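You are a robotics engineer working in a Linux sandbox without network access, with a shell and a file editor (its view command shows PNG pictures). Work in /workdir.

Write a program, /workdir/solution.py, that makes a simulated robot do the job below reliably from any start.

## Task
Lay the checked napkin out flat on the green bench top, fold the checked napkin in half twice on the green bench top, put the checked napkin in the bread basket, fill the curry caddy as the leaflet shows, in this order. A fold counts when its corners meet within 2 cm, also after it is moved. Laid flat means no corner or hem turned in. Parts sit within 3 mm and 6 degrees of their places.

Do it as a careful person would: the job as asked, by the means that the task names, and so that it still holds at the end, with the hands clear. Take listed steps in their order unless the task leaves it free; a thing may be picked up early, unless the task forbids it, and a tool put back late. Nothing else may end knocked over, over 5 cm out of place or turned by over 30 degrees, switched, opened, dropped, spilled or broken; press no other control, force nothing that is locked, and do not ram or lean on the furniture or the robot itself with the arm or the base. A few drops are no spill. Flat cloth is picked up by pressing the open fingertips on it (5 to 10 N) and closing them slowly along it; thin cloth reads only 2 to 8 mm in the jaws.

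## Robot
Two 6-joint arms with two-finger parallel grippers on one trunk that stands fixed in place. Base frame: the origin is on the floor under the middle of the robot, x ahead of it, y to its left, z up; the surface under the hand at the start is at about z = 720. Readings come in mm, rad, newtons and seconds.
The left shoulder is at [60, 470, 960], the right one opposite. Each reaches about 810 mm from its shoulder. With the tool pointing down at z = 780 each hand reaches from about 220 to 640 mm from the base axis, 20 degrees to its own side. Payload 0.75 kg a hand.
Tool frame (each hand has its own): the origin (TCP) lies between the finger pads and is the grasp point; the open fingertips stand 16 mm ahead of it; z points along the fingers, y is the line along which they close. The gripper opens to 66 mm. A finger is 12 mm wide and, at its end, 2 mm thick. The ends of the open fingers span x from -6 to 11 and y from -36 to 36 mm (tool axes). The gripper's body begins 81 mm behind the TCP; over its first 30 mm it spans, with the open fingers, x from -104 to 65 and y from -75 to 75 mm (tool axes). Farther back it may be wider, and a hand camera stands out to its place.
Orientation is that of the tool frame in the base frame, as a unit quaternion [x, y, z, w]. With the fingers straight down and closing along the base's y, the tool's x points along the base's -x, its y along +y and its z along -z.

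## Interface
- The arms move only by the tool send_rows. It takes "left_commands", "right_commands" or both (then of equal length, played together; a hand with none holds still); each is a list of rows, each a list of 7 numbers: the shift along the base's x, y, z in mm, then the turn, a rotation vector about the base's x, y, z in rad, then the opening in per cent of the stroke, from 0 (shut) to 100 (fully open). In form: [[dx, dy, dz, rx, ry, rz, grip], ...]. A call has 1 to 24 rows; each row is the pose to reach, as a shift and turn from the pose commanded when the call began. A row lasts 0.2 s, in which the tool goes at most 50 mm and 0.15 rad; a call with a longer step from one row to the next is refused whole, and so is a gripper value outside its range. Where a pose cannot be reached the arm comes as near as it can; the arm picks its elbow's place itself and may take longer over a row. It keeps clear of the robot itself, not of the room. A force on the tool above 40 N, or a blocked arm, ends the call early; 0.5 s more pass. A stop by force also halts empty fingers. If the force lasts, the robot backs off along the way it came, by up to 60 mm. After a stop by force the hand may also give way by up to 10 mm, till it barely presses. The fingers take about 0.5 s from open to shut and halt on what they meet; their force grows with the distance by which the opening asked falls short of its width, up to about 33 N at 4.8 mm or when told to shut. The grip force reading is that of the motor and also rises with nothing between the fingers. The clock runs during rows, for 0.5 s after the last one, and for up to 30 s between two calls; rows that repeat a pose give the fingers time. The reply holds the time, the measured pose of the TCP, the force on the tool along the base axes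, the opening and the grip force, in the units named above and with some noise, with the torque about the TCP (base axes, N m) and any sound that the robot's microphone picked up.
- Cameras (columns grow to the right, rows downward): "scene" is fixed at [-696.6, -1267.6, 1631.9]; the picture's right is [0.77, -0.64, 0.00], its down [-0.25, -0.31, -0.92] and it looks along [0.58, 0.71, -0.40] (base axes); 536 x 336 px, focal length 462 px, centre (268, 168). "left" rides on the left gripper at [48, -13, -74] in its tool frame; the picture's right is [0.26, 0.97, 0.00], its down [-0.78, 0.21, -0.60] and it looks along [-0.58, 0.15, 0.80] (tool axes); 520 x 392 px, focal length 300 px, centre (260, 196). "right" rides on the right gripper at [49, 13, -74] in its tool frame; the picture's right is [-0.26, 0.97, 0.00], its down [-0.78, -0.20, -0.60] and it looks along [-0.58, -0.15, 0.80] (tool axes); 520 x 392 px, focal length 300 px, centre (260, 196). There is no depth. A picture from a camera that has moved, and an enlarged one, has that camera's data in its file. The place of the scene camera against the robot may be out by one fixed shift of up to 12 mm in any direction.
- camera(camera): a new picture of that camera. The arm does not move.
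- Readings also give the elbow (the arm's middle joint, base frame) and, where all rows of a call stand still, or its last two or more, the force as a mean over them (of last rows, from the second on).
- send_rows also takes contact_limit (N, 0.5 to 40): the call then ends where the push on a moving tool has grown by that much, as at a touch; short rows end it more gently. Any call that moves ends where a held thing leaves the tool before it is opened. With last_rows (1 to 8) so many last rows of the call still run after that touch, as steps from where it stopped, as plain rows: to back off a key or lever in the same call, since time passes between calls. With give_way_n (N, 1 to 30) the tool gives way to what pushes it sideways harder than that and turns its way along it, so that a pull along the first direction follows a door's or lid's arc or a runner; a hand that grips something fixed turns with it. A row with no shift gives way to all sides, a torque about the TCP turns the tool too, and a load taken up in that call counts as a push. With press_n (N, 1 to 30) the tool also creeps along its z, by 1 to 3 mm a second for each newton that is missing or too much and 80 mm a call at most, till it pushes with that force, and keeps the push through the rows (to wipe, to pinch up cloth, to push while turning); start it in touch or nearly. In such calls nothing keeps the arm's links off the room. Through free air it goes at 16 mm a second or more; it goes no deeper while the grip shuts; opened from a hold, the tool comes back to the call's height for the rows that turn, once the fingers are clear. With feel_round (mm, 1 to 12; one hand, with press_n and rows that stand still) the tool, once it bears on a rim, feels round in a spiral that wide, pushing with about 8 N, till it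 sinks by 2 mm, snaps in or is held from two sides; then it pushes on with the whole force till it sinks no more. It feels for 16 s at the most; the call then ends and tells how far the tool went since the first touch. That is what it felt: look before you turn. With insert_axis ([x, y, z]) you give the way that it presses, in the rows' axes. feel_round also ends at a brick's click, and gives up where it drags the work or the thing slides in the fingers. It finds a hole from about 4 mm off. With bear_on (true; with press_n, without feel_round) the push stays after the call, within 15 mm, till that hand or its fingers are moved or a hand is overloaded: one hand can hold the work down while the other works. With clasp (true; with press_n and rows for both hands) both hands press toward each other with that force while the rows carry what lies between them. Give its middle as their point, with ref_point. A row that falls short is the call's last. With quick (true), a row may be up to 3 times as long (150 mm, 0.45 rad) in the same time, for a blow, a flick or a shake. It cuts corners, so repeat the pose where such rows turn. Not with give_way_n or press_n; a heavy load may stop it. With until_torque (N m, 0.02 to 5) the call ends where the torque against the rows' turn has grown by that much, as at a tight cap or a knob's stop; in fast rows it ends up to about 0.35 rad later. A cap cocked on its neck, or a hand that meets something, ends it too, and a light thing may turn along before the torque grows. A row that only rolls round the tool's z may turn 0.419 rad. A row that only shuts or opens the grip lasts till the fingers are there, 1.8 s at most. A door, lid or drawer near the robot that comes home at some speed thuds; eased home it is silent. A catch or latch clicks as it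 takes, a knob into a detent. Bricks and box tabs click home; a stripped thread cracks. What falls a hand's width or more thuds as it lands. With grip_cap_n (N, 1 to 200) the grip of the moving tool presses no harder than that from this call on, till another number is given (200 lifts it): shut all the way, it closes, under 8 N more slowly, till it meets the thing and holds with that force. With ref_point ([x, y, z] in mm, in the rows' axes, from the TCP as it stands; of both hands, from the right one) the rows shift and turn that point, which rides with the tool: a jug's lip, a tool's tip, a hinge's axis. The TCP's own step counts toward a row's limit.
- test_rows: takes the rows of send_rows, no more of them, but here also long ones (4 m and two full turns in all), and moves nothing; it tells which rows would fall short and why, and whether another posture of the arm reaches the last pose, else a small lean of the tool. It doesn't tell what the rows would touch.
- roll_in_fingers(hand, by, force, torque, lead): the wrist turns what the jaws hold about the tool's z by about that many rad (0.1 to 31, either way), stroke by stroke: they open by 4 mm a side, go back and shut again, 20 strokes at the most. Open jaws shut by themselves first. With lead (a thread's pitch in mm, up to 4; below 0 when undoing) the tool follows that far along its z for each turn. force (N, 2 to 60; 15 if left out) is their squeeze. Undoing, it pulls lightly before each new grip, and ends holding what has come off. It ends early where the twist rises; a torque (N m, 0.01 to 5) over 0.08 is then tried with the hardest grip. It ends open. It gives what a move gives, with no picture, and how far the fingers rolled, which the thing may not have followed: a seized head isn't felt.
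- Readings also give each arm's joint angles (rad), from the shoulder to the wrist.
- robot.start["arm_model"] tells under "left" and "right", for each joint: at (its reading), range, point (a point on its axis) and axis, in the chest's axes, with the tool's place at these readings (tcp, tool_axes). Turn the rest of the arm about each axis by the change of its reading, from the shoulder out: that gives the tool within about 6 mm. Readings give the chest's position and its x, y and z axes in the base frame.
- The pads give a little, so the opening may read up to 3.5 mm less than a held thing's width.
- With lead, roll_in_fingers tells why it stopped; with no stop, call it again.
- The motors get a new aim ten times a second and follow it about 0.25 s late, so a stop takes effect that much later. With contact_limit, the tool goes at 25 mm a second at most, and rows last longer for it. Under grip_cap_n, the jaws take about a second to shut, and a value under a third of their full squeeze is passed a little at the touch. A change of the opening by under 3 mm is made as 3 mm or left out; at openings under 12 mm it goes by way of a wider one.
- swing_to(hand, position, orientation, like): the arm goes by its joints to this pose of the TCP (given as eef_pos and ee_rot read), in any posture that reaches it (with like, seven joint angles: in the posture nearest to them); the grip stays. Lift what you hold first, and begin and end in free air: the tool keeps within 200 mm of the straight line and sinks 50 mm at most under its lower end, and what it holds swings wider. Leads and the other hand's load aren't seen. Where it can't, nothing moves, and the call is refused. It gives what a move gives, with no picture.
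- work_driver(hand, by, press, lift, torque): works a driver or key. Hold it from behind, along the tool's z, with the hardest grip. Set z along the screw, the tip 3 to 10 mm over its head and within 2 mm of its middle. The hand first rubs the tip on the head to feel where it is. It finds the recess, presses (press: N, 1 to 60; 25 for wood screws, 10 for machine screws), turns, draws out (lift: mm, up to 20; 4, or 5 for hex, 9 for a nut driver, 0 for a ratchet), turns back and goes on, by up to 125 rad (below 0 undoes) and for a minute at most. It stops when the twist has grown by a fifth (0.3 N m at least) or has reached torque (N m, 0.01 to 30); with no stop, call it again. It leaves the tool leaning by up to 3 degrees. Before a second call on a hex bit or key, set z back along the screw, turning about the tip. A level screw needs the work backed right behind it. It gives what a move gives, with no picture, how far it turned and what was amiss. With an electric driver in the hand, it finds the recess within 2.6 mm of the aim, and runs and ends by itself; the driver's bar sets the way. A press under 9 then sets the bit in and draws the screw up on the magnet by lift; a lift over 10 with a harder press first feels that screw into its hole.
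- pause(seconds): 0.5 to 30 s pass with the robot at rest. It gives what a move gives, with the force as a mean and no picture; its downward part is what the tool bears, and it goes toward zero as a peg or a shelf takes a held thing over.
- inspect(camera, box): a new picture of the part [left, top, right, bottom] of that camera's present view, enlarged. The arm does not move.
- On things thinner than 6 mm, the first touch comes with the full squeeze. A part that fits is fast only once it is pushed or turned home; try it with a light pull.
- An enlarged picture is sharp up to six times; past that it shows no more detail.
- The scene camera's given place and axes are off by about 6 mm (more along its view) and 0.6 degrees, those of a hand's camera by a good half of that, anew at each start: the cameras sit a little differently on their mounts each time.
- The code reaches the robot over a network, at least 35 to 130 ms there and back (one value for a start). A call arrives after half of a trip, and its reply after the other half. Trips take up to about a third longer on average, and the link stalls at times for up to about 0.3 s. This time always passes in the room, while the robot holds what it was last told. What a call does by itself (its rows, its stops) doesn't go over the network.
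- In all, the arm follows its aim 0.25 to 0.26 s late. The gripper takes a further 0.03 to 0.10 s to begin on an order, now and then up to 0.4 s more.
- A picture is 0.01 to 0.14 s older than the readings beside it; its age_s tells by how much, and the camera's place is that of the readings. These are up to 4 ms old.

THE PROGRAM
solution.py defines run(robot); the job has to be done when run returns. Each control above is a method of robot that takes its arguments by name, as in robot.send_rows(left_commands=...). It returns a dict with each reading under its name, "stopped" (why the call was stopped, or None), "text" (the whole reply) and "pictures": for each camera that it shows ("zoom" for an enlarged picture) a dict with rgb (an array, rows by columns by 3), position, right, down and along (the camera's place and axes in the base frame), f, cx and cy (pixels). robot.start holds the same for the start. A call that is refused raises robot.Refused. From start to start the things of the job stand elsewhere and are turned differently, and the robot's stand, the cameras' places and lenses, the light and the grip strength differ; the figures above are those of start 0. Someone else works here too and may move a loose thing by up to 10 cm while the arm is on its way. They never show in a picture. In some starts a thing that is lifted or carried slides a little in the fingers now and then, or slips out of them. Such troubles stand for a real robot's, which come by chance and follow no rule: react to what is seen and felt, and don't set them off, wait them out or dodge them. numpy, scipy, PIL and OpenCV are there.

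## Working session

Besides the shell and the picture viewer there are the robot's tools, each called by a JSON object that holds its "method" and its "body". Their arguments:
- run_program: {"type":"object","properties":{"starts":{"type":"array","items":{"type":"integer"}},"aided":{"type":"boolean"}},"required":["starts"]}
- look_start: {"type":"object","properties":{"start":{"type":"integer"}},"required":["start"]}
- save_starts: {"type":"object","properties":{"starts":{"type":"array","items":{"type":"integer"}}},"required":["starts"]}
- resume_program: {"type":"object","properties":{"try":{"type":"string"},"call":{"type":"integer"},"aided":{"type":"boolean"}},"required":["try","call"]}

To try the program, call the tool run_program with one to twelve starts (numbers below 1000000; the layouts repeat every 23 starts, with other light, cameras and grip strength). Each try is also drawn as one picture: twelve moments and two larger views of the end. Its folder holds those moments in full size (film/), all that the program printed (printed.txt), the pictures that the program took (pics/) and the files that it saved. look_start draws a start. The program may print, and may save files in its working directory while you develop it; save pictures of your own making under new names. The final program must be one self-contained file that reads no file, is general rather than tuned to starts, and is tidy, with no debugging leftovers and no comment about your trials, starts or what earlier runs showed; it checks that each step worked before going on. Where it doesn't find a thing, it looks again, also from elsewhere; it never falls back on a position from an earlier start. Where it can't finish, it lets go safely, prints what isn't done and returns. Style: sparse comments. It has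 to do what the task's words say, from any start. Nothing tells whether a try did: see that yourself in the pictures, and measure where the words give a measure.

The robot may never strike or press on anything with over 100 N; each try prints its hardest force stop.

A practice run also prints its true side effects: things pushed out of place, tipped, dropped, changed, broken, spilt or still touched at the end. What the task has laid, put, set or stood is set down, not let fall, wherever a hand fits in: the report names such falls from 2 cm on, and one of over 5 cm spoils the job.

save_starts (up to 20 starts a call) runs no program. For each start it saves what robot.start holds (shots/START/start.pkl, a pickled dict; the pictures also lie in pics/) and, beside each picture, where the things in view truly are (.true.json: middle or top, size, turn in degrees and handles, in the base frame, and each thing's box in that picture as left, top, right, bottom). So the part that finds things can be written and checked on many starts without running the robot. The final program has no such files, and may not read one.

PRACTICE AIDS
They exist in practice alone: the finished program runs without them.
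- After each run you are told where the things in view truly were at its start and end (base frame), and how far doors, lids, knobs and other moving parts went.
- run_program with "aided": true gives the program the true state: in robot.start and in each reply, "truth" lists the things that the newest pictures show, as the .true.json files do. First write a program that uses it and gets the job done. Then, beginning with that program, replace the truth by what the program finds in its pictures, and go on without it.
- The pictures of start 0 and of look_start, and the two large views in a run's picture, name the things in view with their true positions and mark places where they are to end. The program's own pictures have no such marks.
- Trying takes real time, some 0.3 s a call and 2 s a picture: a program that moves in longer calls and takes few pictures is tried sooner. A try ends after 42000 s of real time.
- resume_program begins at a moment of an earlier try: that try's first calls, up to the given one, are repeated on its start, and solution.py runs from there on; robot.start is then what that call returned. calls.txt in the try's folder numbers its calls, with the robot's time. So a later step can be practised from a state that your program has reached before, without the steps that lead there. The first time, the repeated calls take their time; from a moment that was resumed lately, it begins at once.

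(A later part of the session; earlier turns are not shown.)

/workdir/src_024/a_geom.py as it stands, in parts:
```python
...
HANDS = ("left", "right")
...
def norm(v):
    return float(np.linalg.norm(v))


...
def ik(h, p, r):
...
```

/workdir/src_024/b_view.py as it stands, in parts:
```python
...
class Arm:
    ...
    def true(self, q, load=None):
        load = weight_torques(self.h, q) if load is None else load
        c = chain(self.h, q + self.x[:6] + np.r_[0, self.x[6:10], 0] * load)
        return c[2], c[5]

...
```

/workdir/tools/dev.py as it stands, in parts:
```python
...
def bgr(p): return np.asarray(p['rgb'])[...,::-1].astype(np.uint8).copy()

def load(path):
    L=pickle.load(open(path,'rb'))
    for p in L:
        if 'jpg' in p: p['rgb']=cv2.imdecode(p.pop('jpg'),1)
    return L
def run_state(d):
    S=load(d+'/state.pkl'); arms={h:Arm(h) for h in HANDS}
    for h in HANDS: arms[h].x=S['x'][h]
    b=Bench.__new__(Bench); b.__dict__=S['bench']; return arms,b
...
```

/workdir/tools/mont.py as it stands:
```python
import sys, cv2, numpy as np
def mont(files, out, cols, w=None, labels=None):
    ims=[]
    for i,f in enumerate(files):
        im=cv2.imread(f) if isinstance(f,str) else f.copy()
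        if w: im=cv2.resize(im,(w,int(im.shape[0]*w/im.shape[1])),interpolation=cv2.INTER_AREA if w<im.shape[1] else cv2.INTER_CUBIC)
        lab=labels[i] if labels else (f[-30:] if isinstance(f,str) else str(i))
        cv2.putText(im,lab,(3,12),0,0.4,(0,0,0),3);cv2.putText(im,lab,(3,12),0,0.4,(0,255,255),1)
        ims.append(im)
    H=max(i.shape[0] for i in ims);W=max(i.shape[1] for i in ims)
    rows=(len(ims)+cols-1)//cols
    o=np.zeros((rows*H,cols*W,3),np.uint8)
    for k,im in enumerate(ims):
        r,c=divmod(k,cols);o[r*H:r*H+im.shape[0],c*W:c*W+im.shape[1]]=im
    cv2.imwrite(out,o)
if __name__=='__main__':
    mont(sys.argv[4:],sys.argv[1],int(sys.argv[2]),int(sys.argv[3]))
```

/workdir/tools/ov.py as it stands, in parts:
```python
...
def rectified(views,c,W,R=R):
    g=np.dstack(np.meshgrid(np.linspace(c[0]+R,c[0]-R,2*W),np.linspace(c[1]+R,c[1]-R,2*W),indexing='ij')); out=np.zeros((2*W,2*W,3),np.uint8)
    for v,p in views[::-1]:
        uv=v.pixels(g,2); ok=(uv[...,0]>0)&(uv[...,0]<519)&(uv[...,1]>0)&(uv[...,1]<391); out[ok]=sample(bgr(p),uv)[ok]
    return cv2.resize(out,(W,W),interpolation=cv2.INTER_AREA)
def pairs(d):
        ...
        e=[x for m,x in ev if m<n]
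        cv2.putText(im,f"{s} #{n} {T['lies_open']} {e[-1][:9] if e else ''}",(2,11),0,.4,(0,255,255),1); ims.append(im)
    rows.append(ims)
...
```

View /workdir/view/a.png

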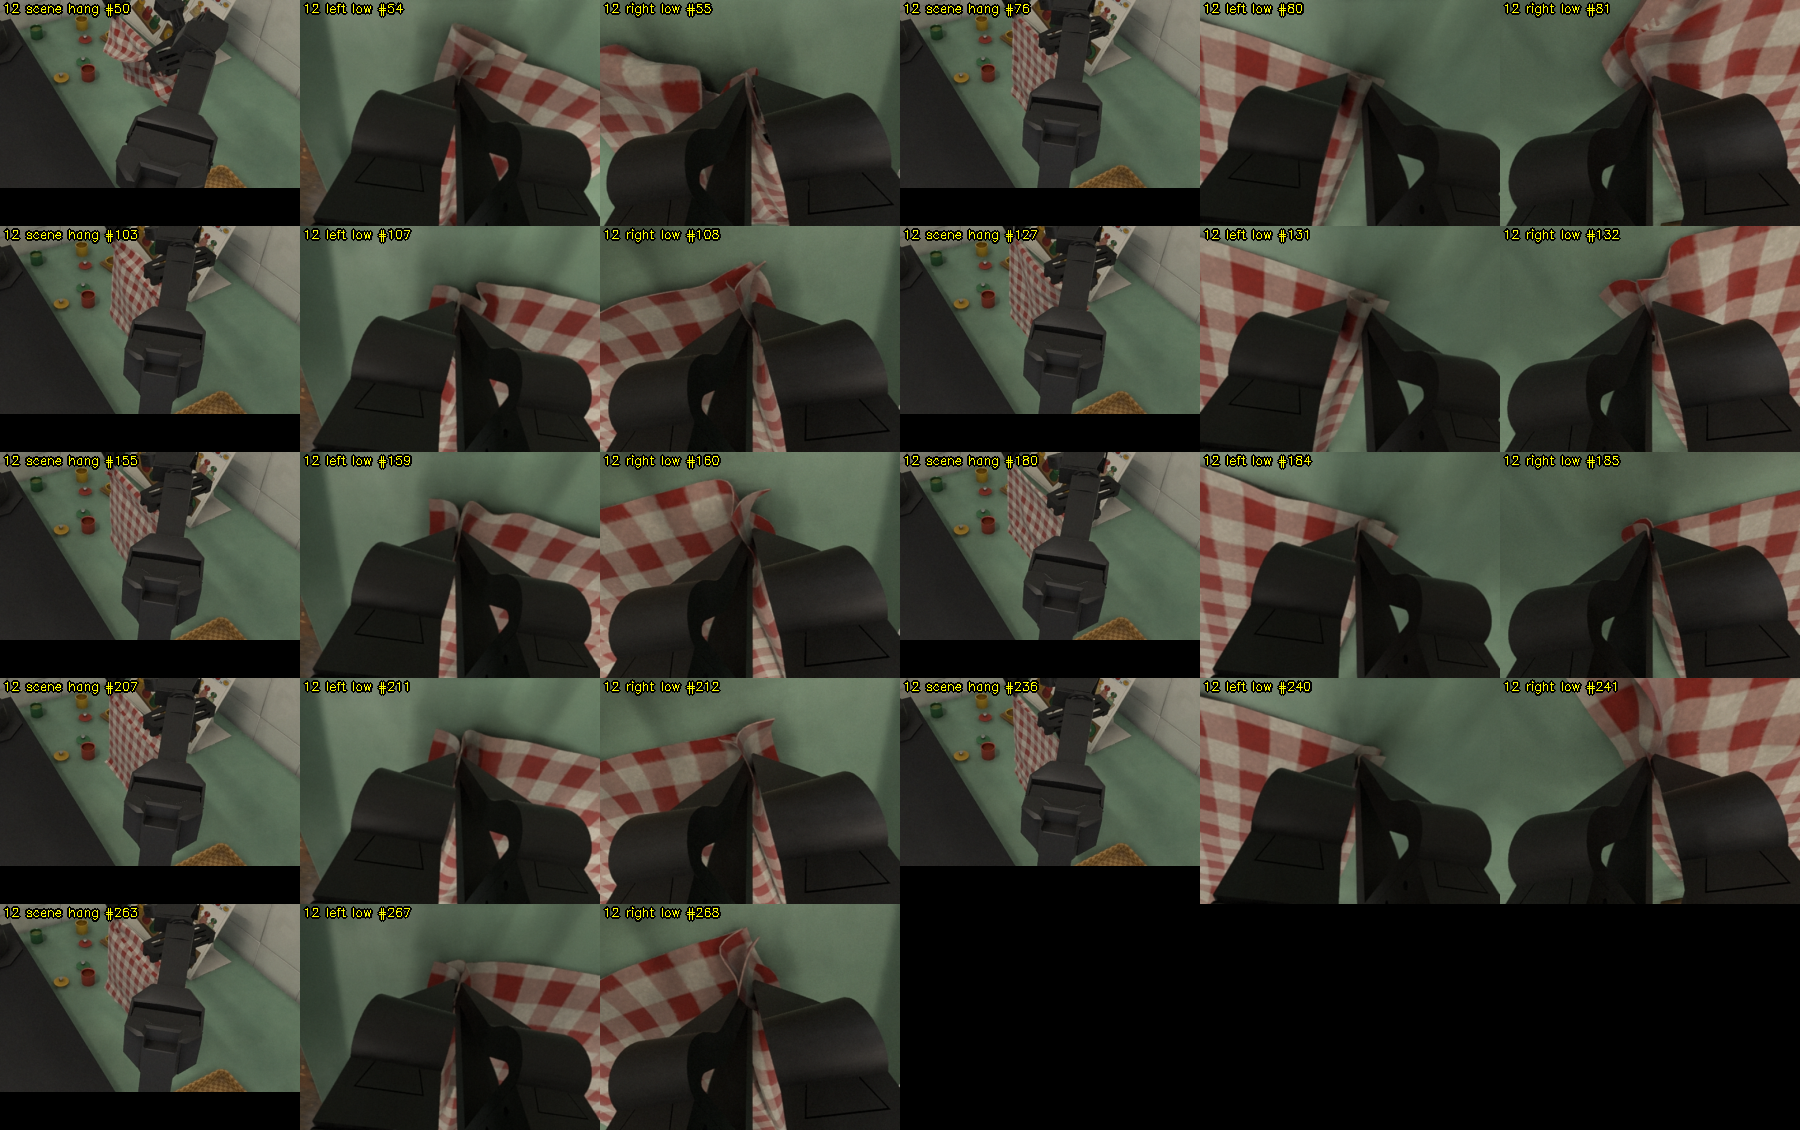

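```bash
cd /workdir && cat > tools/rel.py <<'E'
import sys,re; sys.path.insert(0,'/workdir/tools')
from dev import *
def corners(p):
    T=[t for t in p['truth'] or [] if 'own_corners' in t]
    return (np.array(T[0]['own_corners'],float),T[0]['lies_open']) if T else (None,None)
for d in sorted(glob.glob(f'/workdir/runs/{sys.argv[1]}_start*')):
    arms,b=run_state(d); L=pickle.load(open(d+'/log.pkl','rb')); log=open(d+'/log.txt').read()
    V=re.findall(r"VARIANT (.*) way (\S+)",log); k=-1
    for i,p in enumerate(L):
        if p['tag']=='low' and p['cam']=='left' and k+1<len(V):
            k+=1; way=float(V[k][1]); tips={}
            for h,q in (('left',p),('right',L[i+1])):
                c=np.c_[q['right'],q['down'],q['along']]; m=arms[h].mount; r=c@m[1].T; pos=np.array(q['position'])-r@m[0]
                P,R=arms[h].true(ik(h,pos,r)); tips[h]=P+16*R[:,2]
            C,_=corners(p); hang=[corners(q)[0] for q in L[:i] if q['tag']=='hang'][-1]
            nxt=[q for q in L[i:] if q['tag'].endswith('look')]
            if not nxt or C is None: continue
            E,o=corners(nxt[0]); o_=np.argsort(-C[:,0]*way); lead=sorted(o_[:2],key=lambda j:-C[j,1]); trail=sorted(o_[2:],key=lambda j:-C[j,1])
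            if o<.68 or hang is None: continue
            s=f"{d[-2:]} #{p['n']:3d} {''.join(re.findall(r'[0-9.]+',V[k][0])):7s}{way:+.0f} {o:.2f} gap {tips['left'][1]-tips['right'][1]:3.0f}"
            for n,h in enumerate(HANDS):
                t=tips[h]; a,z=lead[n],trail[n]
                s+=f" | hang {1050-hang[z,2]:3.0f} flap {1050-hang[a,2]:3.0f} low: len {(t[0]-C[z,0])*way:3.0f} flap {(C[a,0]-t[0])*way:3.0f} out {abs(C[a,1]-t[1]):3.0f} mv {(E[a,0]-C[a,0])*way:3.0f} {(E[z,0]-C[z,0])*way:3.0f} side {norm(E[a]-E[z]):3.0f}"
            print(s)
E
python3 tools/rel.py 029
```

```text
11 #121 0.456  -1 0.86 gap 227 | hang 272 flap  20 low: len 263 flap  16 out  40 mv  44   2 side 322 | hang 259 flap  -7 low: len 231 flap  -0 out  41 mv  62   7 side 287
11 #147 0.4515 +1 0.86 gap 298 | hang 265 flap   3 low: len 192 flap  10 out  18 mv  72  19 side 262 | hang 259 flap  15 low: len 229 flap  28 out  16 mv  64  58 side 268
11 #175 015    -1 0.85 gap 291 | hang 242 flap  35 low: len 219 flap   7 out   2 mv  57  62 side 233 | hang 266 flap  20 low: len 266 flap   8 out  25 mv  53  15 side 322
11 #200 0.456  +1 0.80 gap 291 | hang 275 flap  11 low: len 210 flap  25 out  30 mv  57  55 side 239 | hang 256 flap  10 low: len 225 flap  24 out  14 mv  73  56 side 267
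11 #227 0.4515 -1 0.84 gap 248 | hang 256 flap   7 low: len 236 flap -15 out  21 mv  54  70 side 224 | hang 266 flap  19 low: len 263 flap  10 out  34 mv  52  20 side 312
11 #253 015    +1 0.77 gap 312 | hang 251 flap  27 low: len 214 flap  26 out   4 mv  12  28 side 235 | hang 257 flap  11 low: len 227 flap  24 out  14 mv  60  69 side 246
12 # 80 0.456  +1 0.83 gap 250 | hang 262 flap  12 low: len 238 flap  16 out   5 mv  55  61 side 252 | hang 257 flap  35 low: len 259 flap  22 out  29 mv  54  21 side 315
12 #107 0.4515 -1 0.82 gap 280 | hang 269 flap  16 low: len 237 flap  18 out  10 mv  59  16 side 299 | hang 268 flap   5 low: len 234 flap  14 out  30 mv  58  58 side 251
12 #131 015    +1 0.84 gap 281 | hang 265 flap  14 low: len 240 flap  18 out   8 mv  53  61 side 253 | hang 261 flap   2 low: len 263 flap  26 out  23 mv  50  18 side 324
12 #159 0.456  -1 0.90 gap 274 | hang 269 flap  20 low: len 196 flap  22 out  15 mv  54   9 side 263 | hang 266 flap   4 low: len 226 flap  17 out  29 mv  49   7 side 285
12 #184 0.4515 +1 0.68 gap 312 | hang 238 flap  48 low: len 197 flap   9 out   6 mv  55  54 side 208 | hang 242 flap  24 low: len 218 flap  16 out   0 mv  57  58 side 233
12 #211 015    -1 0.92 gap 281 | hang 246 flap  11 low: len 241 flap  18 out  15 mv  61   3 side 317 | hang 258 flap   4 low: len 248 flap  17 out  29 mv  41  16 side 290
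12 #240 0.456  +1 0.85 gap 243 | hang 263 flap  15 low: len 232 flap  16 out   7 mv  60  68 side 246 | hang 252 flap  28 low: len 261 flap  21 out  69 mv  45  18 side 317
12 #267 0.4515 -1 0.79 gap 273 | hang 251 flap  15 low: len 220 flap  18 out  12 mv  59  12 side 285 | hang 258 flap  -4 low: len 238 flap  11 out  34 mv  54  60 side 244
13 #140 0.456  -1 0.87 gap 255 | hang 260 flap -15 low: len 244 flap  16 out  12 mv  33  20 side 277 | hang 254 flap  16 low: len 214 flap  23 out  24 mv  54  -3 side 298
13 #166 0.4515 -1 0.97 gap 263 | hang 255 flap  12 low: len 262 flap  18 out   8 mv  58   9 side 329 | hang 272 flap  -5 low: len 265 flap  -5 out  51 mv  80  12 side 328
14 # 82 015    +1 0.80 gap 265 | hang 269 flap  13 low: len 246 flap  20 out  13 mv  69  57 side 279 | hang 227 flap  -7 low: len 189 flap   3 out   5 mv  54  11 side 244
14 #109 0.456  -1 0.86 gap 276 | hang 282 flap  15 low: len 260 flap  14 out  19 mv  56  10 side 324 | hang 255 flap  -3 low: len 192 flap   0 out  30 mv  68  58 side 202
14 #137 0.4515 +1 0.89 gap 232 | hang 265 flap  14 low: len 252 flap  23 out   8 mv  59  17 side 317 | hang 256 flap  23 low: len 256 flap -28 out  48 mv  43   7 side 269
14 #165 015    -1 0.88 gap 283 | hang 270 flap  14 low: len 203 flap  11 out  15 mv  60  11 side 263 | hang 260 flap   3 low: len 221 flap  15 out  27 mv  64  25 side 276
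14 #190 0.456  +1 0.70 gap 274 | hang 242 flap  42 low: len 216 flap -10 out   8 mv  57  57 side 206 | hang 214 flap  -5 low: len 202 flap   2 out  12 mv  59  53 side 214
14 #217 0.4515 -1 0.81 gap 262 | hang 248 flap  15 low: len 190 flap  14 out  18 mv  81  63 side 227 | hang 260 flap  25 low: len 219 flap  20 out  49 mv  45  23 side 270
14 #243 015    +1 0.77 gap 287 | hang 230 flap  45 low: len 187 flap  -9 out   9 mv  16  19 side 177 | hang 243 flap  -5 low: len 226 flap   2 out  12 mv  44   6 side 267
14 #270 0.456  -1 0.82 gap 294 | hang 246 flap  14 low: len 157 flap  13 out  12 mv  61  16 side 217 | hang 261 flap   3 low: len 206 flap   5 out  24 mv  58  10 side 263
15 #128 015    +1 0.79 gap 260 | hang 245 flap -29 low: len 210 flap  18 out  24 mv  60  63 side 227 | hang 251 flap   8 low: len 253 flap  12 out  22 mv  62  19 side 311
15 #152 0.456  -1 0.87 gap 236 | hang 232 flap  12 low: len 202 flap  17 out  19 mv  57  15 side 262 | hang 277 flap  19 low: len 266 flap  15 out  65 mv  58  13 side 327
15 #178 0.4515 +1 0.81 gap 215 | hang 265 flap   0 low: len 261 flap  22 out  25 mv  46  26 side 305 | hang 255 flap -13 low: len 234 flap   8 out  63 mv  67  68 side 247
15 #202 015    -1 0.85 gap 290 | hang 266 flap  10 low: len 242 flap  17 out  14 mv  57  22 side 302 | hang 250 flap  -4 low: len 226 flap  18 out  28 mv  59  14 side 291
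15 #226 0.456  -1 0.82 gap 251 | hang 272 flap  13 low: len 235 flap  17 out  14 mv  56  54 side 257 | hang 254 flap  28 low: len 166 flap  29 out  69 mv  77  20 side 252
15 #252 0.4515 +1 0.88 gap 271 | hang 250 flap -13 low: len 253 flap  11 out  36 mv  51   1 side 315 | hang 243 flap  38 low: len 224 flap -26 out  10 mv  56   1 side 254
16 #160 015    -1 0.95 gap 281 | hang 267 flap  10 low: len 267 flap  17 out  17 mv  58  20 side 322 | hang 238 flap  13 low: len 220 flap  17 out  27 mv  56  -3 side 296
16 #188 0.456  +1 0.89 gap 291 | hang 261 flap  13 low: len 234 flap  13 out  15 mv  72  58 side 264 | hang 245 flap  14 low: len 249 flap   6 out  18 mv  76  13 side 320
16 #216 0.4515 -1 0.91 gap 281 | hang 270 flap  18 low: len 265 flap  20 out  17 mv  57  12 side 330 | hang 266 flap   6 low: len 197 flap  20 out  37 mv  59  17 side 259
16 #241 015    +1 0.75 gap 296 | hang 260 flap  28 low: len 239 flap  24 out   4 mv  70  61 side 273 | hang 223 flap  -6 low: len 200 flap  -2 out   8 mv  74  51 side 225
16 #269 0.456  -1 0.85 gap 292 | hang 259 flap  12 low: len 227 flap  20 out  17 mv  60  64 side 250 | hang 248 flap   3 low: len 228 flap   5 out  20 mv  66  20 side 289
17 #113 0.456  +1 0.84 gap 185 | hang 248 flap  18 low: len 208 flap  18 out   9 mv  58  -2 side 290 | hang 267 flap  68 low: len 243 flap -36 out  15 mv  43  -2 side 257
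17 #138 0.4515 -1 0.93 gap 270 | hang 248 flap  15 low: len 239 flap  13 out  28 mv  60  11 side 301 | hang 262 flap  11 low: len 207 flap  16 out  20 mv  57  11 side 277
17 #164 015    +1 0.95 gap 208 | hang 261 flap -16 low: len 264 flap   8 out  32 mv  62  14 side 320 | hang 261 flap  36 low: len 270 flap -21 out  33 mv  57  32 side 281
17 #189 0.456  -1 0.77 gap 300 | hang 258 flap  12 low: len 251 flap  12 out  17 mv  64  61 side 266 | hang 257 flap  14 low: len 193 flap  12 out  20 mv  55  55 side 211
17 #214 0.4515 -1 0.71 gap 284 | hang 169 flap   4 low: len 153 flap  11 out  20 mv  79  55 side 246 | hang 249 flap  10 low: len 175 flap  21 out  24 mv  80  61 side 249
17 #238 015    +1 0.96 gap 226 | hang 271 flap  24 low: len 265 flap  19 out  25 mv  62  15 side 331 | hang 257 flap  28 low: len 268 flap -25 out  41 mv  51  19 side 279
18 #112 0.4515 +1 0.78 gap 258 | hang 267 flap  11 low: len 264 flap  18 out  12 mv  56  14 side 324 | hang 232 flap -11 low: len 224 flap  14 out  11 mv  57  18 side 292
18 #137 015    -1 0.76 gap 289 | hang 195 flap   3 low: len 186 flap -13 out   8 mv  11  17 side 173 | hang 223 flap -17 low: len 190 flap  17 out  23 mv  34  -5 side 247
18 #162 0.456  +1 0.96 gap 290 | hang 261 flap  18 low: len 262 flap  24 out   7 mv  57  19 side 324 | hang 242 flap  22 low: len 230 flap  32 out  26 mv  52   2 side 312
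18 #186 0.4515 -1 0.76 gap 279 | hang 267 flap   9 low: len 221 flap   8 out  25 mv  62  17 side 279 | hang 251 flap  16 low: len 201 flap  18 out  22 mv  66  61 side 230
18 #211 015    +1 0.84 gap 296 | hang 265 flap   7 low: len 234 flap  18 out   2 mv  64  65 side 255 | hang 264 flap   1 low: len 240 flap  30 out  27 mv  46  18 side 301
18 #236 0.456  -1 0.97 gap 301 | hang 265 flap   3 low: len 265 flap  -1 out  24 mv  69  12 side 322 | hang 263 flap  32 low: len 263 flap  36 out  10 mv  55  23 side 332
19 # 82 0.4515 +1 0.93 gap 258 | hang 238 flap -28 low: len 246 flap  35 out  32 mv  42  10 side 313 | hang 258 flap  10 low: len 258 flap  21 out  12 mv  54   6 side 328
19 #107 015    -1 0.89 gap 287 | hang 268 flap  12 low: len 232 flap  20 out   6 mv  61  28 side 286 | hang 269 flap  -6 low: len 274 flap  -5 out  20 mv  63  17 side 315
19 #135 0.456  +1 0.85 gap 310 | hang 249 flap  30 low: len 245 flap  -1 out  15 mv  57  13 side 295 | hang 258 flap  15 low: len 224 flap  21 out   7 mv  71  61 side 261
19 #162 0.4515 -1 0.88 gap 252 | hang 263 flap  27 low: len 235 flap  28 out  11 mv  56  26 side 294 | hang 265 flap  16 low: len 202 flap  19 out  39 mv  48  18 side 251
19 #188 015    +1 0.74 gap 294 | hang 244 flap   9 low: len 216 flap -11 out  16 mv  61  13 side 256 | hang 213 flap  43 low: len 184 flap -15 out  10 mv  20  18 side 175
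19 #212 0.456  -1 0.82 gap 291 | hang 226 flap  29 low: len 208 flap  27 out  14 mv  59   6 side 289 | hang 252 flap  12 low: len 203 flap  11 out  19 mv  60  59 side 216
19 #236 0.4515 -1 0.83 gap 288 | hang 244 flap  14 low: len 217 flap  16 out  21 mv  52   2 side 287 | hang 190 flap  15 low: len 139 flap  12 out  23 mv  60   6 side 205
19 #260 015    -1 0.81 gap 285 | hang 245 flap  10 low: len 204 flap  19 out  16 mv  53   1 side 277 | hang 184 flap  17 low: len 152 flap  10 out  18 mv  64   7 side 219
20 #206 0.456  -1 0.92 gap 282 | hang 256 flap  30 low: len 261 flap  23 out   0 mv  62  33 side 315 | hang 267 flap  14 low: len 238 flap  13 out  12 mv  57   8 side 301
20 #231 0.4515 +1 0.94 gap 277 | hang 257 flap  18 low: len 255 flap  24 out  29 mv  54   3 side 331 | hang 244 flap  11 low: len 229 flap  19 out  22 mv  66  17 side 298
21 #151 0.4515 -1 0.81 gap 227 | hang 271 flap   9 low: len 275 flap  11 out  19 mv  58  11 side 335 | hang 267 flap  -4 low: len 252 flap  21 out   2 mv  68  66 side 287
21 #177 015    +1 0.84 gap 286 | hang 266 flap  14 low: len 233 flap  22 out   9 mv  62  57 side 261 | hang 249 flap  -2 low: len 243 flap  22 out  34 mv  58  17 side 308
21 #202 0.456  -1 0.93 gap 297 | hang 266 flap  28 low: len 267 flap  25 out   4 mv  57  20 side 330 | hang 276 flap   7 low: len 213 flap  13 out  34 mv  54  18 side 264
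21 #227 0.4515 +1 0.90 gap 291 | hang 275 flap  14 low: len 274 flap  22 out  10 mv  56  24 side 332 | hang 222 flap   0 low: len 223 flap   0 out  15 mv  37  18 side 250
21 #252 015    -1 0.89 gap 297 | hang 265 flap  30 low: len 210 flap  25 out   9 mv  57  25 side 268 | hang 267 flap   3 low: len 203 flap  -4 out  23 mv  72  13 side 259
21 #276 0.456  -1 0.89 gap 282 | hang 267 flap  25 low: len 273 flap  27 out  11 mv  55  28 side 327 | hang 267 flap  12 low: len 205 flap   7 out  16 mv  61  15 side 259
22 # 93 0.456  +1 0.80 gap 183 | hang 255 flap  11 low: len 261 flap  19 out  19 mv  58   9 side 330 | hang 265 flap  27 low: len 272 flap  27 out  88 mv  12  -4 side 326
22 #119 0.4515 +1 0.97 gap 288 | hang 255 flap  13 low: len 265 flap  20 out  34 mv  60  16 side 329 | hang 262 flap  15 low: len 245 flap  17 out  10 mv  65   4 side 323
```

```bash
cd /workdir && for s in 13 22 18 20 17; do echo "== $s"; awk '/^BASE/{f=1} f' runs/029_start$s/log.txt | grep -E "NAP|seen|weave|touch|spots|  up|!" | cut -c1-190; done; grep -B3 "^BASE " runs/029_start{13,22,18,20,17}/log.txt | grep -E "NAP|seen" | cut -c1-200
```

```text
== 13
   weave_shift #179-179 t=263 (_ [424.5 118. ] 0.00) -> [-1.3  2.4]
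   weave_shift #180-180 t=263 (_ [ 424.5 -122. ] 0.00) -> [-0.  -1.1]
    touch l [424.8 116.9  -0.3] F[ 2.  -0.6 12.5] o59.8 r [ 425.1 -121.2    1.2] F[ 1.   1.6 11.1] o59.6
     spots {left:([424.5 118. ] 0.00) right:([ 424.5 -122. ] 0.00)} leans {left:-0.00 right:-0.00} floor {left:-2.03 right:-0.16}
    up l [419.2 117.9  32. ] F[-0.4  0.1 -2.8] o1.8 r [ 419.7 -123.    34.7] F[ 2.   0.7 -2.4] o1.7
NAP up #187 [[297, 177, 3], [274, -156, 1], [556, -172, 4], [563, 152, 10]] 0.82 top 49.0 sides [333, 282, 324, 267] diag 434 422
NAP mid #190 [[328, 176, 3], [306, -156, 1], [536, -174, 4], [549, 147, 16]] 0.68 top 85.0 sides [332, 230, 321, 223] diag 407 388
NAP hang1 #192 [[410, 178, 50], [415, -154, 22], [431, -164, 24], [504, 108, 47]] 0.13 top 190.0 sides [333, 18, 282, 117] diag 343 277
NAP hang2 #194 [[367, 240, 60], [523, -52, 21], [539, -57, 24], [455, 198, 38]] 0.12 top 195.0 sides [333, 17, 268, 99] diag 345 259
NAP look #203 [[316, 218, 1], [551, -13, 1], [561, -31, 2], [392, 230, 9]] 0.51 top 21.0 sides [329, 20, 311, 77] diag 349 290
     seen [[232, 164], [424, -116], [562, -26], [392, 238]] box [178.4 348.4] gaps [ 7.4  9.2 10.2 31.6]
   weave_shift #206-206 t=298 (_ [443.9  93.1] -0.98) -> [-0.1  0.8]
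   weave_shift #207-207 t=298 (_ [361.1  36.9] -0.98) -> [ 0. -1.]
    touch l [440.   91.5   0.3] F[ 5.5 -2.1 12.7] o59.8 r [361.2  37.1   5.4] F[ 2.1  5.9 10.7] o60.1
     spots {left:([443.9  93.1] -0.98) right:([361.1  36.9] -0.98)} leans {left:0.40 right:0.35} floor {left:-3.43 right:1.99}
    up l [434.6  90.2  32.6] F[ 5.7 -5.7 -2.6] o2.6 r [363.4  34.2  40.1] F[ 2.9  5.  -2.8] o10.2
NAP up #214 [[332, 198, 1], [536, 16, 1], [546, 20, 4], [404, 202, 4]] 0.4 top 55.0 sides [273, 11, 230, 72] diag 278 228
NAP mid #217 [[355, 185, 1], [525, 35, 1], [535, 39, 3], [431, 184, 1]] 0.34 top 92.0 sides [226, 10, 178, 76] diag 231 176
NAP hang1 #219 [[472, 84, 13], [480, 88, 43], [499, 82, 45], [455, 134, 55]] 0.09 top 197.0 sides [31, 20, 68, 67] diag 41 53
NAP hang2 #221 [[492, 162, 19], [491, 173, 48], [505, 181, 45], [449, 188, 57]] 0.08 top 203.0 sides [31, 16, 57, 63] diag 34 45
NAP look #229 [[468, 175, 4], [443, 192, 1], [455, 205, 1], [394, 170, 0]] 0.24 top 39.0 sides [30, 17, 70, 74] diag 32 53
     seen [[291, 207], [305, 47], [457, 43], [455, 207]] box [174. 182.] gaps [ 7.7 19.3 14.2 18.4]
    touch l [336.2 174.7   2.6] F[ 0.7 -2.1 12.7] o59.8 r [333.2  75.5   6.9] F[ 2.7  5.2 12.1] o60.0
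     spots {left:([331. 176.] 0.00) right:([331.  76.] 0.00)} leans {left:0.35 right:0.40} floor {left:-1.04 right:2.58}
    up l [362.7 174.9  34.5] F[ 0.4 -1.9 -3.4] o3.4 r [359.   75.8  37.3] F[-0.2  0.3 -2.6] o2.5
NAP up #250 [[478, 188, 3], [448, 201, 1], [449, 216, 1], [407, 173, 1]] 0.2 top 67.0 sides [32, 15, 60, 72] diag 40 49
NAP overrim #253 [[509, -20, 33], [508, -24, 72], [513, -5, 72], [468, -32, 80]] 0.1 top 191.0 sides [39, 19, 53, 63] diag 41 41
NAP inrim #255 [[510, -18, 15], [480, -22, 31], [478, -5, 33], [464, -44, 36]] 0.18 top 109.0 sides [34, 17, 41, 56] diag 38 27
    touch l [344.4 -82.3   6.6] F[ 1.2 -2.9  6.3] o3.4 r [ 362.3 -180.3   12.1] F[0.  2.5 3.1] o2.5
NAP end #266 [[448, -26, 18], [427, -37, 9], [426, -21, 11], [411, -21, 5]] 0.25 top 41.0 sides [25, 16, 16, 39] diag 23 22
== 22
   weave_shift #131-131 t=171 (_ [411.1 147.5] 0.01) -> [0.7 2.3]
   weave_shift #132-132 t=171 (_ [412.9 -92.5] 0.01) -> [ 1.2 -1.3]
    touch l [412.8 147.5   0.7] F[ 3.1 -1.8  9.5] o59.1 r [415.8 -91.3   1.3] F[ 2.6  2.9 10.3] o59.3
     spots {left:([411.1 147.5] 0.01) right:([412.9 -92.5] 0.01)} leans {left:-0.00 right:-0.00} floor {left:-0.59 right:-0.05}
    up l [408.2 149.1  32.4] F[ 0.3 -0.3 -2.2] o1.6 r [411.3 -95.6  30.9] F[ 0.7  0.9 -2.2] o1.6
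NAP up #139 [[271, 191, 1], [277, -138, 1], [558, -138, 1], [550, 193, 1]] 0.83 top 50.0 sides [329, 281, 331, 279] diag 436 429
NAP mid #142 [[303, 195, 1], [306, -134, 1], [531, -140, 1], [531, 193, 1]] 0.68 top 89.0 sides [329, 225, 333, 228] diag 405 396
NAP hang1 #144 [[401, 190, 23], [430, -136, 30], [435, -143, 26], [428, 189, 25]] 0.1 top 192.0 sides [327, 9, 332, 27] diag 334 325
NAP hang2 #146 [[376, 237, 33], [548, -42, 27], [556, -49, 28], [393, 240, 33]] 0.12 top 196.0 sides [327, 10, 331, 17] diag 337 321
NAP look #155 [[355, 241, 3], [529, -31, 1], [562, -29, 2], [381, 246, 1]] 0.51 top 19.0 sides [322, 33, 329, 26] diag 340 314
     seen [[226, 156], [422, -122], [556, -28], [376, 246]] box [177.  345.3] gaps [ 5.4  3.8 13.9 18.2]
   weave_shift #158-158 t=205 (_ [436.   91.7] -0.96) -> [2.1 0.2]
   weave_shift #159-159 t=205 (_ [354.   34.3] -0.96) -> [-0.9 -0.8]
    touch l [435.3  90.7   1.1] F[-0.6  1.  11.5] o59.3 r [355.   33.6   4.3] F[ 1.6  3.1 10.9] o60.0
     spots {left:([436.   91.7] -0.96) right:([354.   34.3] -0.96)} leans {left:0.40 right:0.35} floor {left:-2.65 right:0.89}
    up l [434.9  90.2  32.5] F[ 3.1 -2.3 -2.3] o9.9 r [354.9  31.6  37.4] F[ 1.4  3.5 -2.1] o2.3
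NAP up #166 [[351, 207, 3], [497, -17, 1], [525, -25, 17], [375, 209, 1]] 0.41 top 57.0 sides [267, 33, 278, 24] diag 290 256
NAP mid #169 [[360, 190, 3], [489, -1, 1], [521, -7, 1], [390, 191, 1]] 0.36 top 90.0 sides [230, 32, 237, 30] diag 254 216
NAP hang1 #171 [[310, 69, 1], [326, -2, 1], [454, 78, 23], [444, 103, 40]] 0.14 top 196.0 sides [72, 152, 31, 143] diag 145 162
NAP hang2 #173 [[396, 43, 1], [423, 11, 9], [495, 144, 28], [465, 159, 45]] 0.14 top 202.0 sides [42, 152, 37, 141] diag 143 158
NAP look #181 [[390, 39, 1], [442, 13, 3], [478, 170, 2], [446, 167, 1]] 0.3 top 39.0 sides [58, 161, 32, 139] diag 157 154
     seen [[311, 21], [455, -41], [473, 167], [299, 193]] box [180. 242.] gaps [69.4 21.2 24.7  4.4]
    touch l [341.  134.9   2.8] F[ 1.8 -2.6 13.4] o59.6 r [339.6  38.2   4.8] F[ 3.1  6.  13.3] o59.8
     spots {left:([337. 135.] 0.00) right:([337.  35.] 0.00)} leans {left:0.40 right:0.35} floor {left:-1.56 right:1.50}
    up l [368.9 132.6  38.9] F[ 0.5 -2.8 -2.9] o2.8 r [365.2  36.7  35.6] F[ 0.3 -0.1 -2.1] o2.1
NAP up #202 [[388, 53, 1], [439, 24, 3], [447, 204, 4], [412, 186, 1]] 0.21 top 76.0 sides [58, 180, 39, 135] diag 162 164
NAP overrim #205 [[519, -168, 1], [548, -143, 2], [472, 13, 69], [476, -8, 91]] 0.12 top 197.0 sides [38, 186, 30, 188] diag 198 177
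NAP inrim #207 [[502, -161, 1], [551, -136, 1], [458, 28, 33], [430, -10, 5]] 0.24 top 107.0 sides [55, 191, 54, 167] diag 196 174
    touch l [344.5 -81.3  14.8] F[ 1.7 -3.7  0.1] o2.8 r [ 366.8 -181.2   11.2] F[-0.6  2.9  4.4] o2.1
NAP end #218 [[486, -222, 48], [487, -212, 28], [421, -9, 21], [377, -35, 5]] 0.32 top 50.0 sides [22, 213, 53, 220] diag 224 209
== 18
   weave_shift #248-248 t=385 (_ [419.7 134.9] -0.04) -> [-0.2  1.8]
   weave_shift #249-249 t=385 (_ [ 409.3 -104.9] -0.04) -> [ 1.5 -1.1]
    touch l [419.1 132.4   0.3] F[ 1.7 -1.2 10. ] o59.8 r [ 410.7 -102.9    1.6] F[ 3.6  2.3 12. ] o59.8
     spots {left:([419.7 134.9] -0.04) right:([ 409.3 -104.9] -0.04)} leans {left:-0.00 right:-0.00} floor {left:-0.98 right:0.45}
    up l [415.7 134.5  32.3] F[ 0.7 -1.8 -3.2] o2.0 r [ 406.6 -105.2   31.6] F[ 3.7  1.9 -3. ] o1.6
NAP up #256 [[541, -155, 7], [257, -132, 1], [282, 189, 1], [557, 170, 5]] 0.81 top 65.0 sides [284, 321, 275, 325] diag 430 425
NAP mid #259 [[527, -151, 8], [283, -132, 1], [306, 186, 1], [536, 172, 4]] 0.68 top 100.0 sides [244, 318, 230, 323] diag 403 395
NAP hang1 #261 [[426, -144, 21], [397, -130, 16], [430, 189, 56], [463, 180, 52]] 0.15 top 204.0 sides [32, 323, 34, 327] diag 334 318
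NAP hang2 #263 [[541, -47, 21], [514, -46, 16], [400, 251, 61], [417, 255, 57]] 0.12 top 209.0 sides [27, 321, 17, 328] diag 332 318
NAP look #272 [[561, -22, 8], [531, -8, 1], [345, 242, 2], [372, 246, 1]] 0.5 top 31.0 sides [33, 311, 27, 328] diag 341 299
     seen [[228, 158], [430, -120], [564, -20], [372, 246]] box [173.1 349.1] gaps [ 5.4  4.4  8.2 18.2]
   weave_shift #275-275 t=420 (_ [439.   95.3] -0.95) -> [ 0.8 -0.1]
   weave_shift #276-276 t=420 (_ [358.   36.7] -0.95) -> [4.4 3.6]
    touch l [436.4  91.    1.6] F[ 5.1 -2.6 13.7] o59.8 r [363.4  40.6   4.7] F[ 3.6  6.6 10.7] o60.1
     spots {left:([439.   95.3] -0.95) right:([358.   36.7] -0.95)} leans {left:0.40 right:0.35} floor {left:-2.52 right:1.27}
    up l [432.5  90.3  36.2] F[ 3.7 -3.9 -2.5] o2.5 r [364.5  37.9  35.9] F[ 1.5  4.9 -2.3] o2.5
NAP up #283 [[537, 15, 7], [506, -6, 1], [356, 209, 1], [388, 211, 1]] 0.41 top 68.0 sides [37, 262, 32, 246] diag 265 247
NAP mid #286 [[524, 33, 8], [493, 13, 1], [371, 193, 2], [401, 194, 1]] 0.34 top 100.0 sides [37, 217, 30, 202] diag 221 203
NAP hang1 #288 [[483, 93, 50], [446, 84, 36], [435, 107, 25], [447, 119, 41]] 0.1 top 205.0 sides [40, 27, 23, 45] diag 55 35
NAP hang2 #290 [[509, 176, 57], [487, 145, 40], [459, 154, 28], [462, 172, 45]] 0.1 top 210.0 sides [41, 31, 24, 48] diag 61 37
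NAP look #298 [[459, 202, 7], [458, 159, 1], [407, 169, 1], [392, 181, 1]] 0.26 top 35.0 sides [43, 51, 19, 70] diag 61 69
     seen [[291, 195], [303, 29], [473, 37], [457, 205]] box [181.3 189.6] gaps [ 4.7 20.2 20.2 14.7]
== 20
   weave_shift #246-246 t=382 (_ [406.  138.6] 0.08) -> [1.1 0.8]
   weave_shift #247-247 t=382 (_ [ 426.  -100.6] 0.08) -> [ 1.8 -0.4]
    touch l [408.3 139.5  -0. ] F[ 3.  -1.9 10.1] o59.2 r [429.3 -96.1   1.5] F[ 4.8  3.8 13. ] o59.4
     spots {left:([406.  138.6] 0.08) right:([ 426.  -100.6] 0.08)} leans {left:-0.00 right:-0.00} floor {left:-1.35 right:0.32}
    up l [403.6 140.7  31.7] F[ 0.5  0.7 -2.7] o1.7 r [422.7 -99.8  31. ] F[ 0.  -0.1 -2.3] o8.4
NAP up #254 [[262, 165, 1], [545, 180, 1], [547, -151, 1], [306, -164, 1]] 0.78 top 60.0 sides [283, 331, 241, 331] diag 425 418
NAP mid #257 [[286, 160, 1], [520, 178, 1], [529, -152, 1], [340, -166, 1]] 0.63 top 96.0 sides [234, 330, 189, 330] diag 395 388
NAP hang1 #259 [[399, 167, 20], [413, 170, 22], [454, -158, 51], [413, -157, 47]] 0.12 top 194.0 sides [14, 331, 41, 325] diag 331 327
NAP hang2 #261 [[398, 224, 29], [400, 225, 30], [536, -76, 57], [530, -72, 49]] 0.1 top 202.0 sides [2, 331, 10, 324] diag 331 324
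NAP look #273 [[375, 238, 4], [390, 238, 1], [556, -50, 1], [554, -48, 1]] 0.49 top 28.0 sides [15, 332, 2, 337] diag 340 329
     seen [[240, 158], [422, -120], [552, -40], [382, 240]] box [170.6 344.5] gaps [ 5.7 14.  15.3 12.5]
   weave_shift #276-276 t=424 (_ [441.2  86.3] -1.00) -> [ 1.4 -1.1]
   weave_shift #277-277 t=424 (_ [356.8  32.7] -1.00) -> [ 1.5 -0. ]
    touch l [440.7  83.2   0.5] F[ 5.1 -2.7 14.1] o59.7 r [361.7  34.1   5.7] F[ 2.3  6.6 10.2] o60.0
     spots {left:([441.2  86.3] -1.00) right:([356.8  32.7] -1.00)} leans {left:0.40 right:0.35} floor {left:-3.61 right:2.19}
    up l [435.2  85.8  32.4] F[-0.7 -0.4 -2.9] o2.6 r [360.6  31.1  38.8] F[ 2.7  4.3 -3.1] o2.0
NAP up #284 [[381, 208, 5], [395, 203, 2], [547, 7, 1], [545, -3, 1]] 0.4 top 61.0 sides [15, 248, 10, 267] diag 260 254
NAP mid #287 [[399, 190, 7], [413, 183, 1], [538, 18, 1], [536, 8, 1]] 0.34 top 96.0 sides [16, 207, 10, 227] diag 221 213
NAP hang1 #289 [[461, 111, 36], [476, 109, 54], [482, 100, 51], [470, 86, 32]] 0.08 top 210.0 sides [23, 11, 26, 26] diag 28 32
NAP hang2 #291 [[459, 164, 31], [470, 174, 47], [495, 168, 44], [485, 150, 25]] 0.09 top 203.0 sides [21, 25, 28, 30] diag 38 35
NAP look #299 [[436, 185, 1], [435, 189, 1], [459, 202, 1], [471, 179, 1]] 0.27 top 25.0 sides [4, 27, 25, 35] diag 28 37
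     seen [[280, 187], [303, 26], [468, 39], [449, 206]] box [176.  186.2] gaps [ 8.8 16.8 12.8 13.1]
== 17
   weave_shift #250-250 t=383 (_ [402.2 120.5] 0.01) -> [-0.3  2.5]
   weave_shift #251-251 t=383 (_ [ 405.8 -119.5] 0.01) -> [1.  0.1]
    touch l [403.9 123.4  -1.6] F[ 2.1 -3.1 11.3] o59.7 r [ 406.9 -118.     2. ] F[-0.6  0.2  9.4] o60.1
   ! call 256 t=401.8 first_fold.pinch ['stopped in row 4 (left hand): the held thing left the tool; the commanded pose is now the measured one']
     spots {left:([402.2 120.5] 0.01) right:([ 405.8 -119.5] 0.01)} leans {left:-0.00 right:-0.00} floor {left:-3.01 right:0.82}
    up l [400.6 126.5  29.7] F[-0.3 -0.8 -1. ] o0.0 r [ 405.1 -120.7   31.9] F[ 0.   0.5 -0.3] o2.0
NAP up #258 [[284, -177, 1], [498, -129, 4], [595, 132, 3], [273, 159, 1]] 0.86 top 52.0 sides [219, 278, 323, 336] diag 438 365
runs/029_start13/log.txt-NAP look #175 [[256, 164, 3], [259, -172, 1], [587, -170, 4], [585, 152, 9]] 0.97 top 14.0 sides [336, 328, 322, 329] diag 470 459
runs/029_start13/log.txt-     seen [[259, 169], [261, -167], [589, -167], [589, 157]] box [338. 340.] gaps [ 4.4  8.7  7.1 13.1]
runs/029_start13/log.txt-NAP look #203 [[316, 218, 1], [551, -13, 1], [561, -31, 2], [392, 230, 9]] 0.51 top 21.0 sides [329, 20, 311, 77] diag 349 290
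runs/029_start13/log.txt-     seen [[232, 164], [424, -116], [562, -26], [392, 238]] box [178.4 348.4] gaps [ 7.4  9.2 10.2 31.6]
runs/029_start22/log.txt-NAP look #127 [[251, 193, 1], [259, -138, 1], [582, -140, 1], [580, 195, 1]] 0.97 top 11.0 sides [331, 323, 335, 329] diag 469 462
runs/029_start22/log.txt-     seen [[245, 193], [255, -139], [575, -137], [573, 193]] box [332.9 340.4] gaps [ 6.4 11.8  6.   8.2]
runs/029_start22/log.txt-NAP look #155 [[355, 241, 3], [529, -31, 1], [562, -29, 2], [381, 246, 1]] 0.51 top 19.0 sides [322, 33, 329, 26] diag 340 314
runs/029_start22/log.txt-     seen [[226, 156], [422, -122], [556, -28], [376, 246]] box [177.  345.3] gaps [ 5.4  3.8 13.9 18.2]
runs/029_start18/log.txt-NAP look #244 [[571, -157, 7], [240, -135, 1], [265, 190, 1], [586, 167, 4]] 0.97 top 11.0 sides [331, 325, 321, 324] diag 462 459
runs/029_start18/log.txt-     seen [[239, -139], [571, -157], [585, 167], [263, 189]] box [339.1 339.7] gaps [ 9.6  6.9 11.7 13.7]
runs/029_start18/log.txt-NAP look #272 [[561, -22, 8], [531, -8, 1], [345, 242, 2], [372, 246, 1]] 0.5 top 31.0 sides [33, 311, 27, 328] diag 341 299
runs/029_start18/log.txt-     seen [[228, 158], [430, -120], [564, -20], [372, 246]] box [173.1 349.1] gaps [ 5.4  4.4  8.2 18.2]
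runs/029_start20/log.txt-NAP look #242 [[247, 171, 1], [577, 192, 1], [582, -139, 1], [285, -162, 1]] 0.94 top 13.0 sides [330, 331, 297, 335] diag 456 458
runs/029_start20/log.txt-     seen [[238, 171], [281, -160], [580, -131], [565, 196]] box [331.4 337.1] gaps [ 3.9 15.5 18.9  8.1]
runs/029_start20/log.txt-NAP look #273 [[375, 238, 4], [390, 238, 1], [556, -50, 1], [554, -48, 1]] 0.49 top 28.0 sides [15, 332, 2, 337] diag 340 329
runs/029_start20/log.txt-     seen [[240, 158], [422, -120], [552, -40], [382, 240]] box [170.6 344.5] gaps [ 5.7 14.  15.3 12.5]
runs/029_start17/log.txt-NAP look #246 [[253, -171, 1], [528, -125, 1], [581, 159, 4], [250, 165, 1]] 0.96 top 13.0 sides [278, 288, 331, 336] diag 465 401
runs/029_start17/log.txt-     seen [[245, 165], [253, -171], [543, -155], [575, 163]] box [335.8 341.1] gaps [ 7.4  6.8 40.3 12.4]
```

```bash
cd /workdir && cat > /tmp/v.py <<'E'
import sys; sys.path.insert(0,'/workdir/tools')
from ov import *
rows=[]
for s in (13,22,18,20):
    d=f'/workdir/runs/029_start{s}'; P=pairs(d)[-3:]; ims=[]
    for views,T,n in P:
        c=np.array(T['centre'][:2]); r=200; im=rectified(views,c,300,r)
        for k in T['own_corners']: cv2.circle(im,(int((c[1]+r-k[1])/2/r*300),int((c[0]+r-k[0])/2/r*300)),2,(255,0,0),-1)
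        cv2.putText(im,f"{s} #{n}",(2,11),0,.4,(0,255,255),1); ims.append(im)
    L=load(d+'/log.pkl'); ex=[p for p in L if p['tag']=='inrim']+[p for p in L if p['tag'].endswith('find')][-1:]
    ims+=[cv2.resize(bgr(p),(400,300)) for p in ex]; ims+=[np.zeros((300,400,3),np.uint8)]*(5-len(ims)); rows.append(np.hstack(ims))
cv2.imwrite('/workdir/view/a.png',np.vstack(rows))
E
python3 /tmp/v.py
```

```text
(no output)
```

View /workdir/view/a.png

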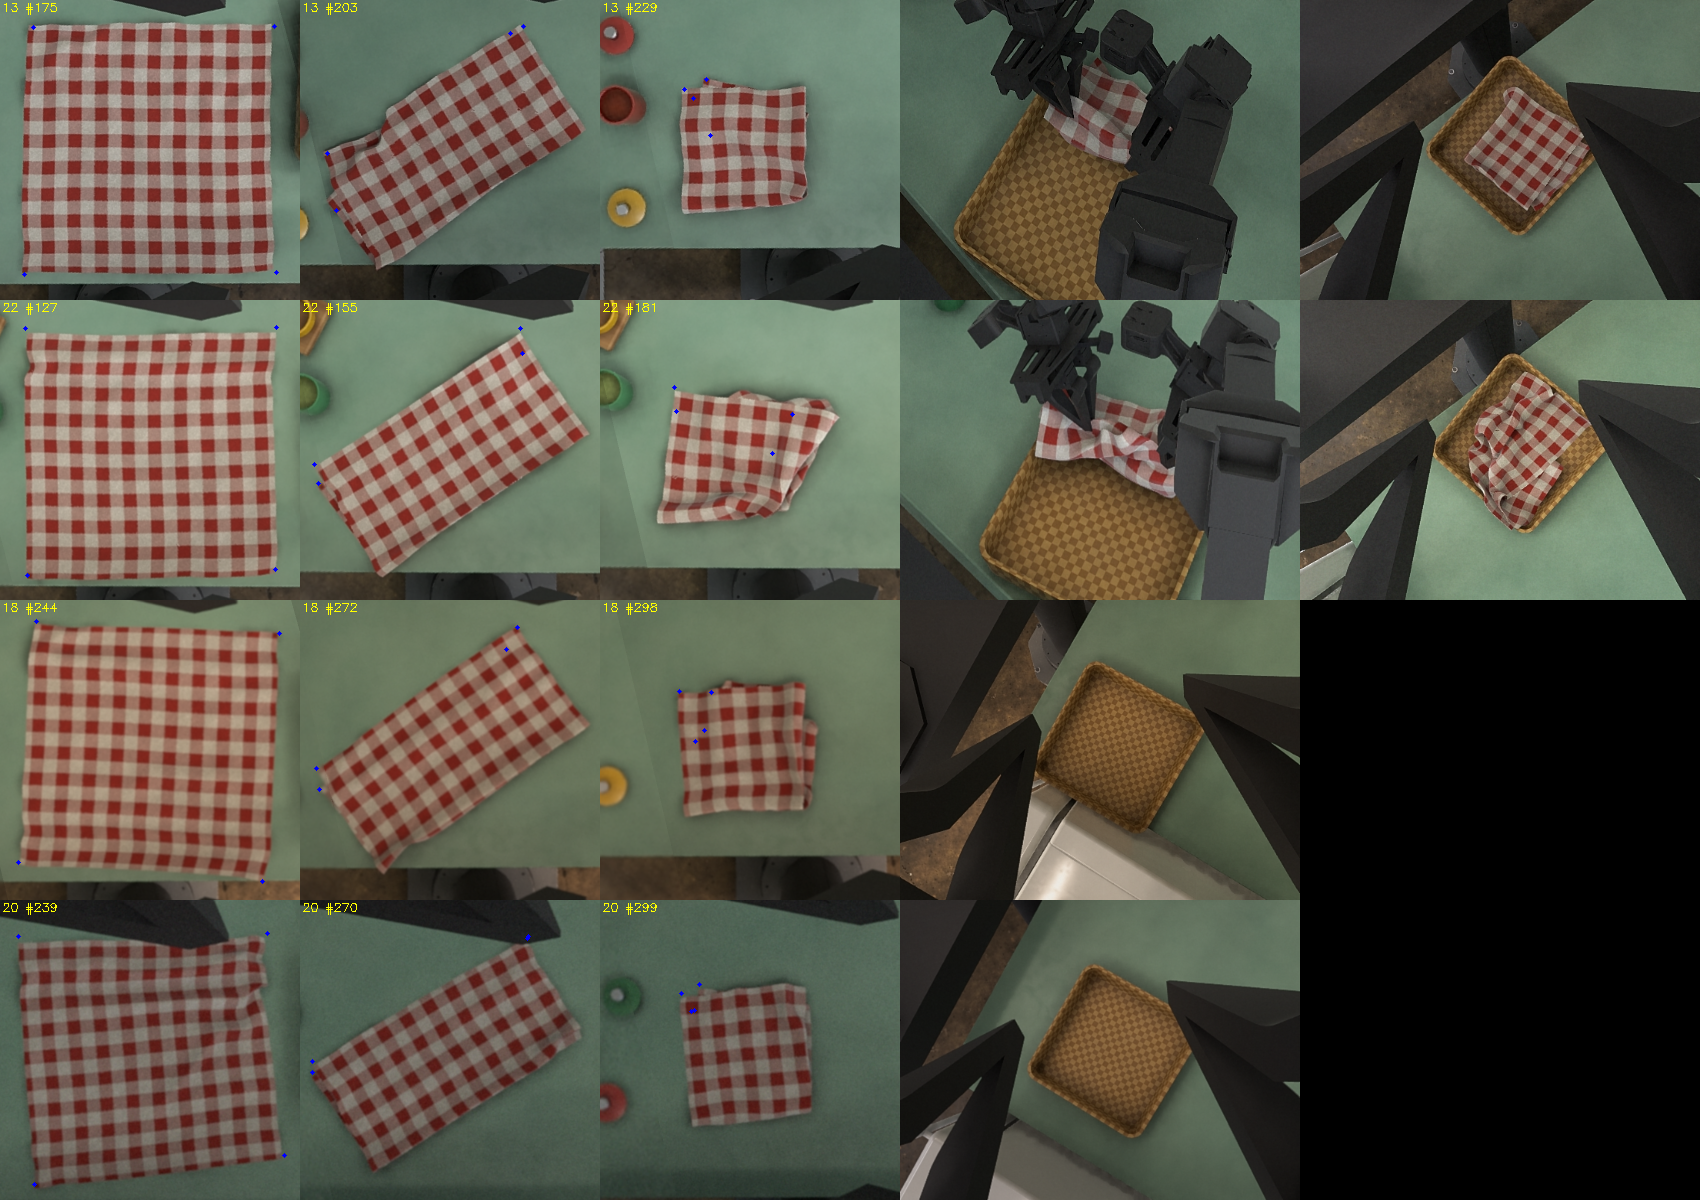

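```bash
cd /workdir && cat > /tmp/v.py <<'E'
import sys; sys.path.insert(0,'/workdir/tools')
from ov import *
ims=[];lab=[]
for s in (13,22,18,20):
    L=load(f'/workdir/runs/029_start{s}/log.pkl')
    for p in L:
        if p['tag'] in('hang1','hang2'):
            im=bgr(p); h,w=im.shape[:2]; ims.append(cv2.resize(im[h//2-110:h//2+110,w//2-140:w//2+140],None,fx=1.6,fy=1.6,interpolation=cv2.INTER_CUBIC)); lab.append(f"{s} {p['tag']} #{p['n']}")
mont(ims,'/workdir/view/a.png',4,440,lab)
E
python3 /tmp/v.py
```

```text
(no output)
```

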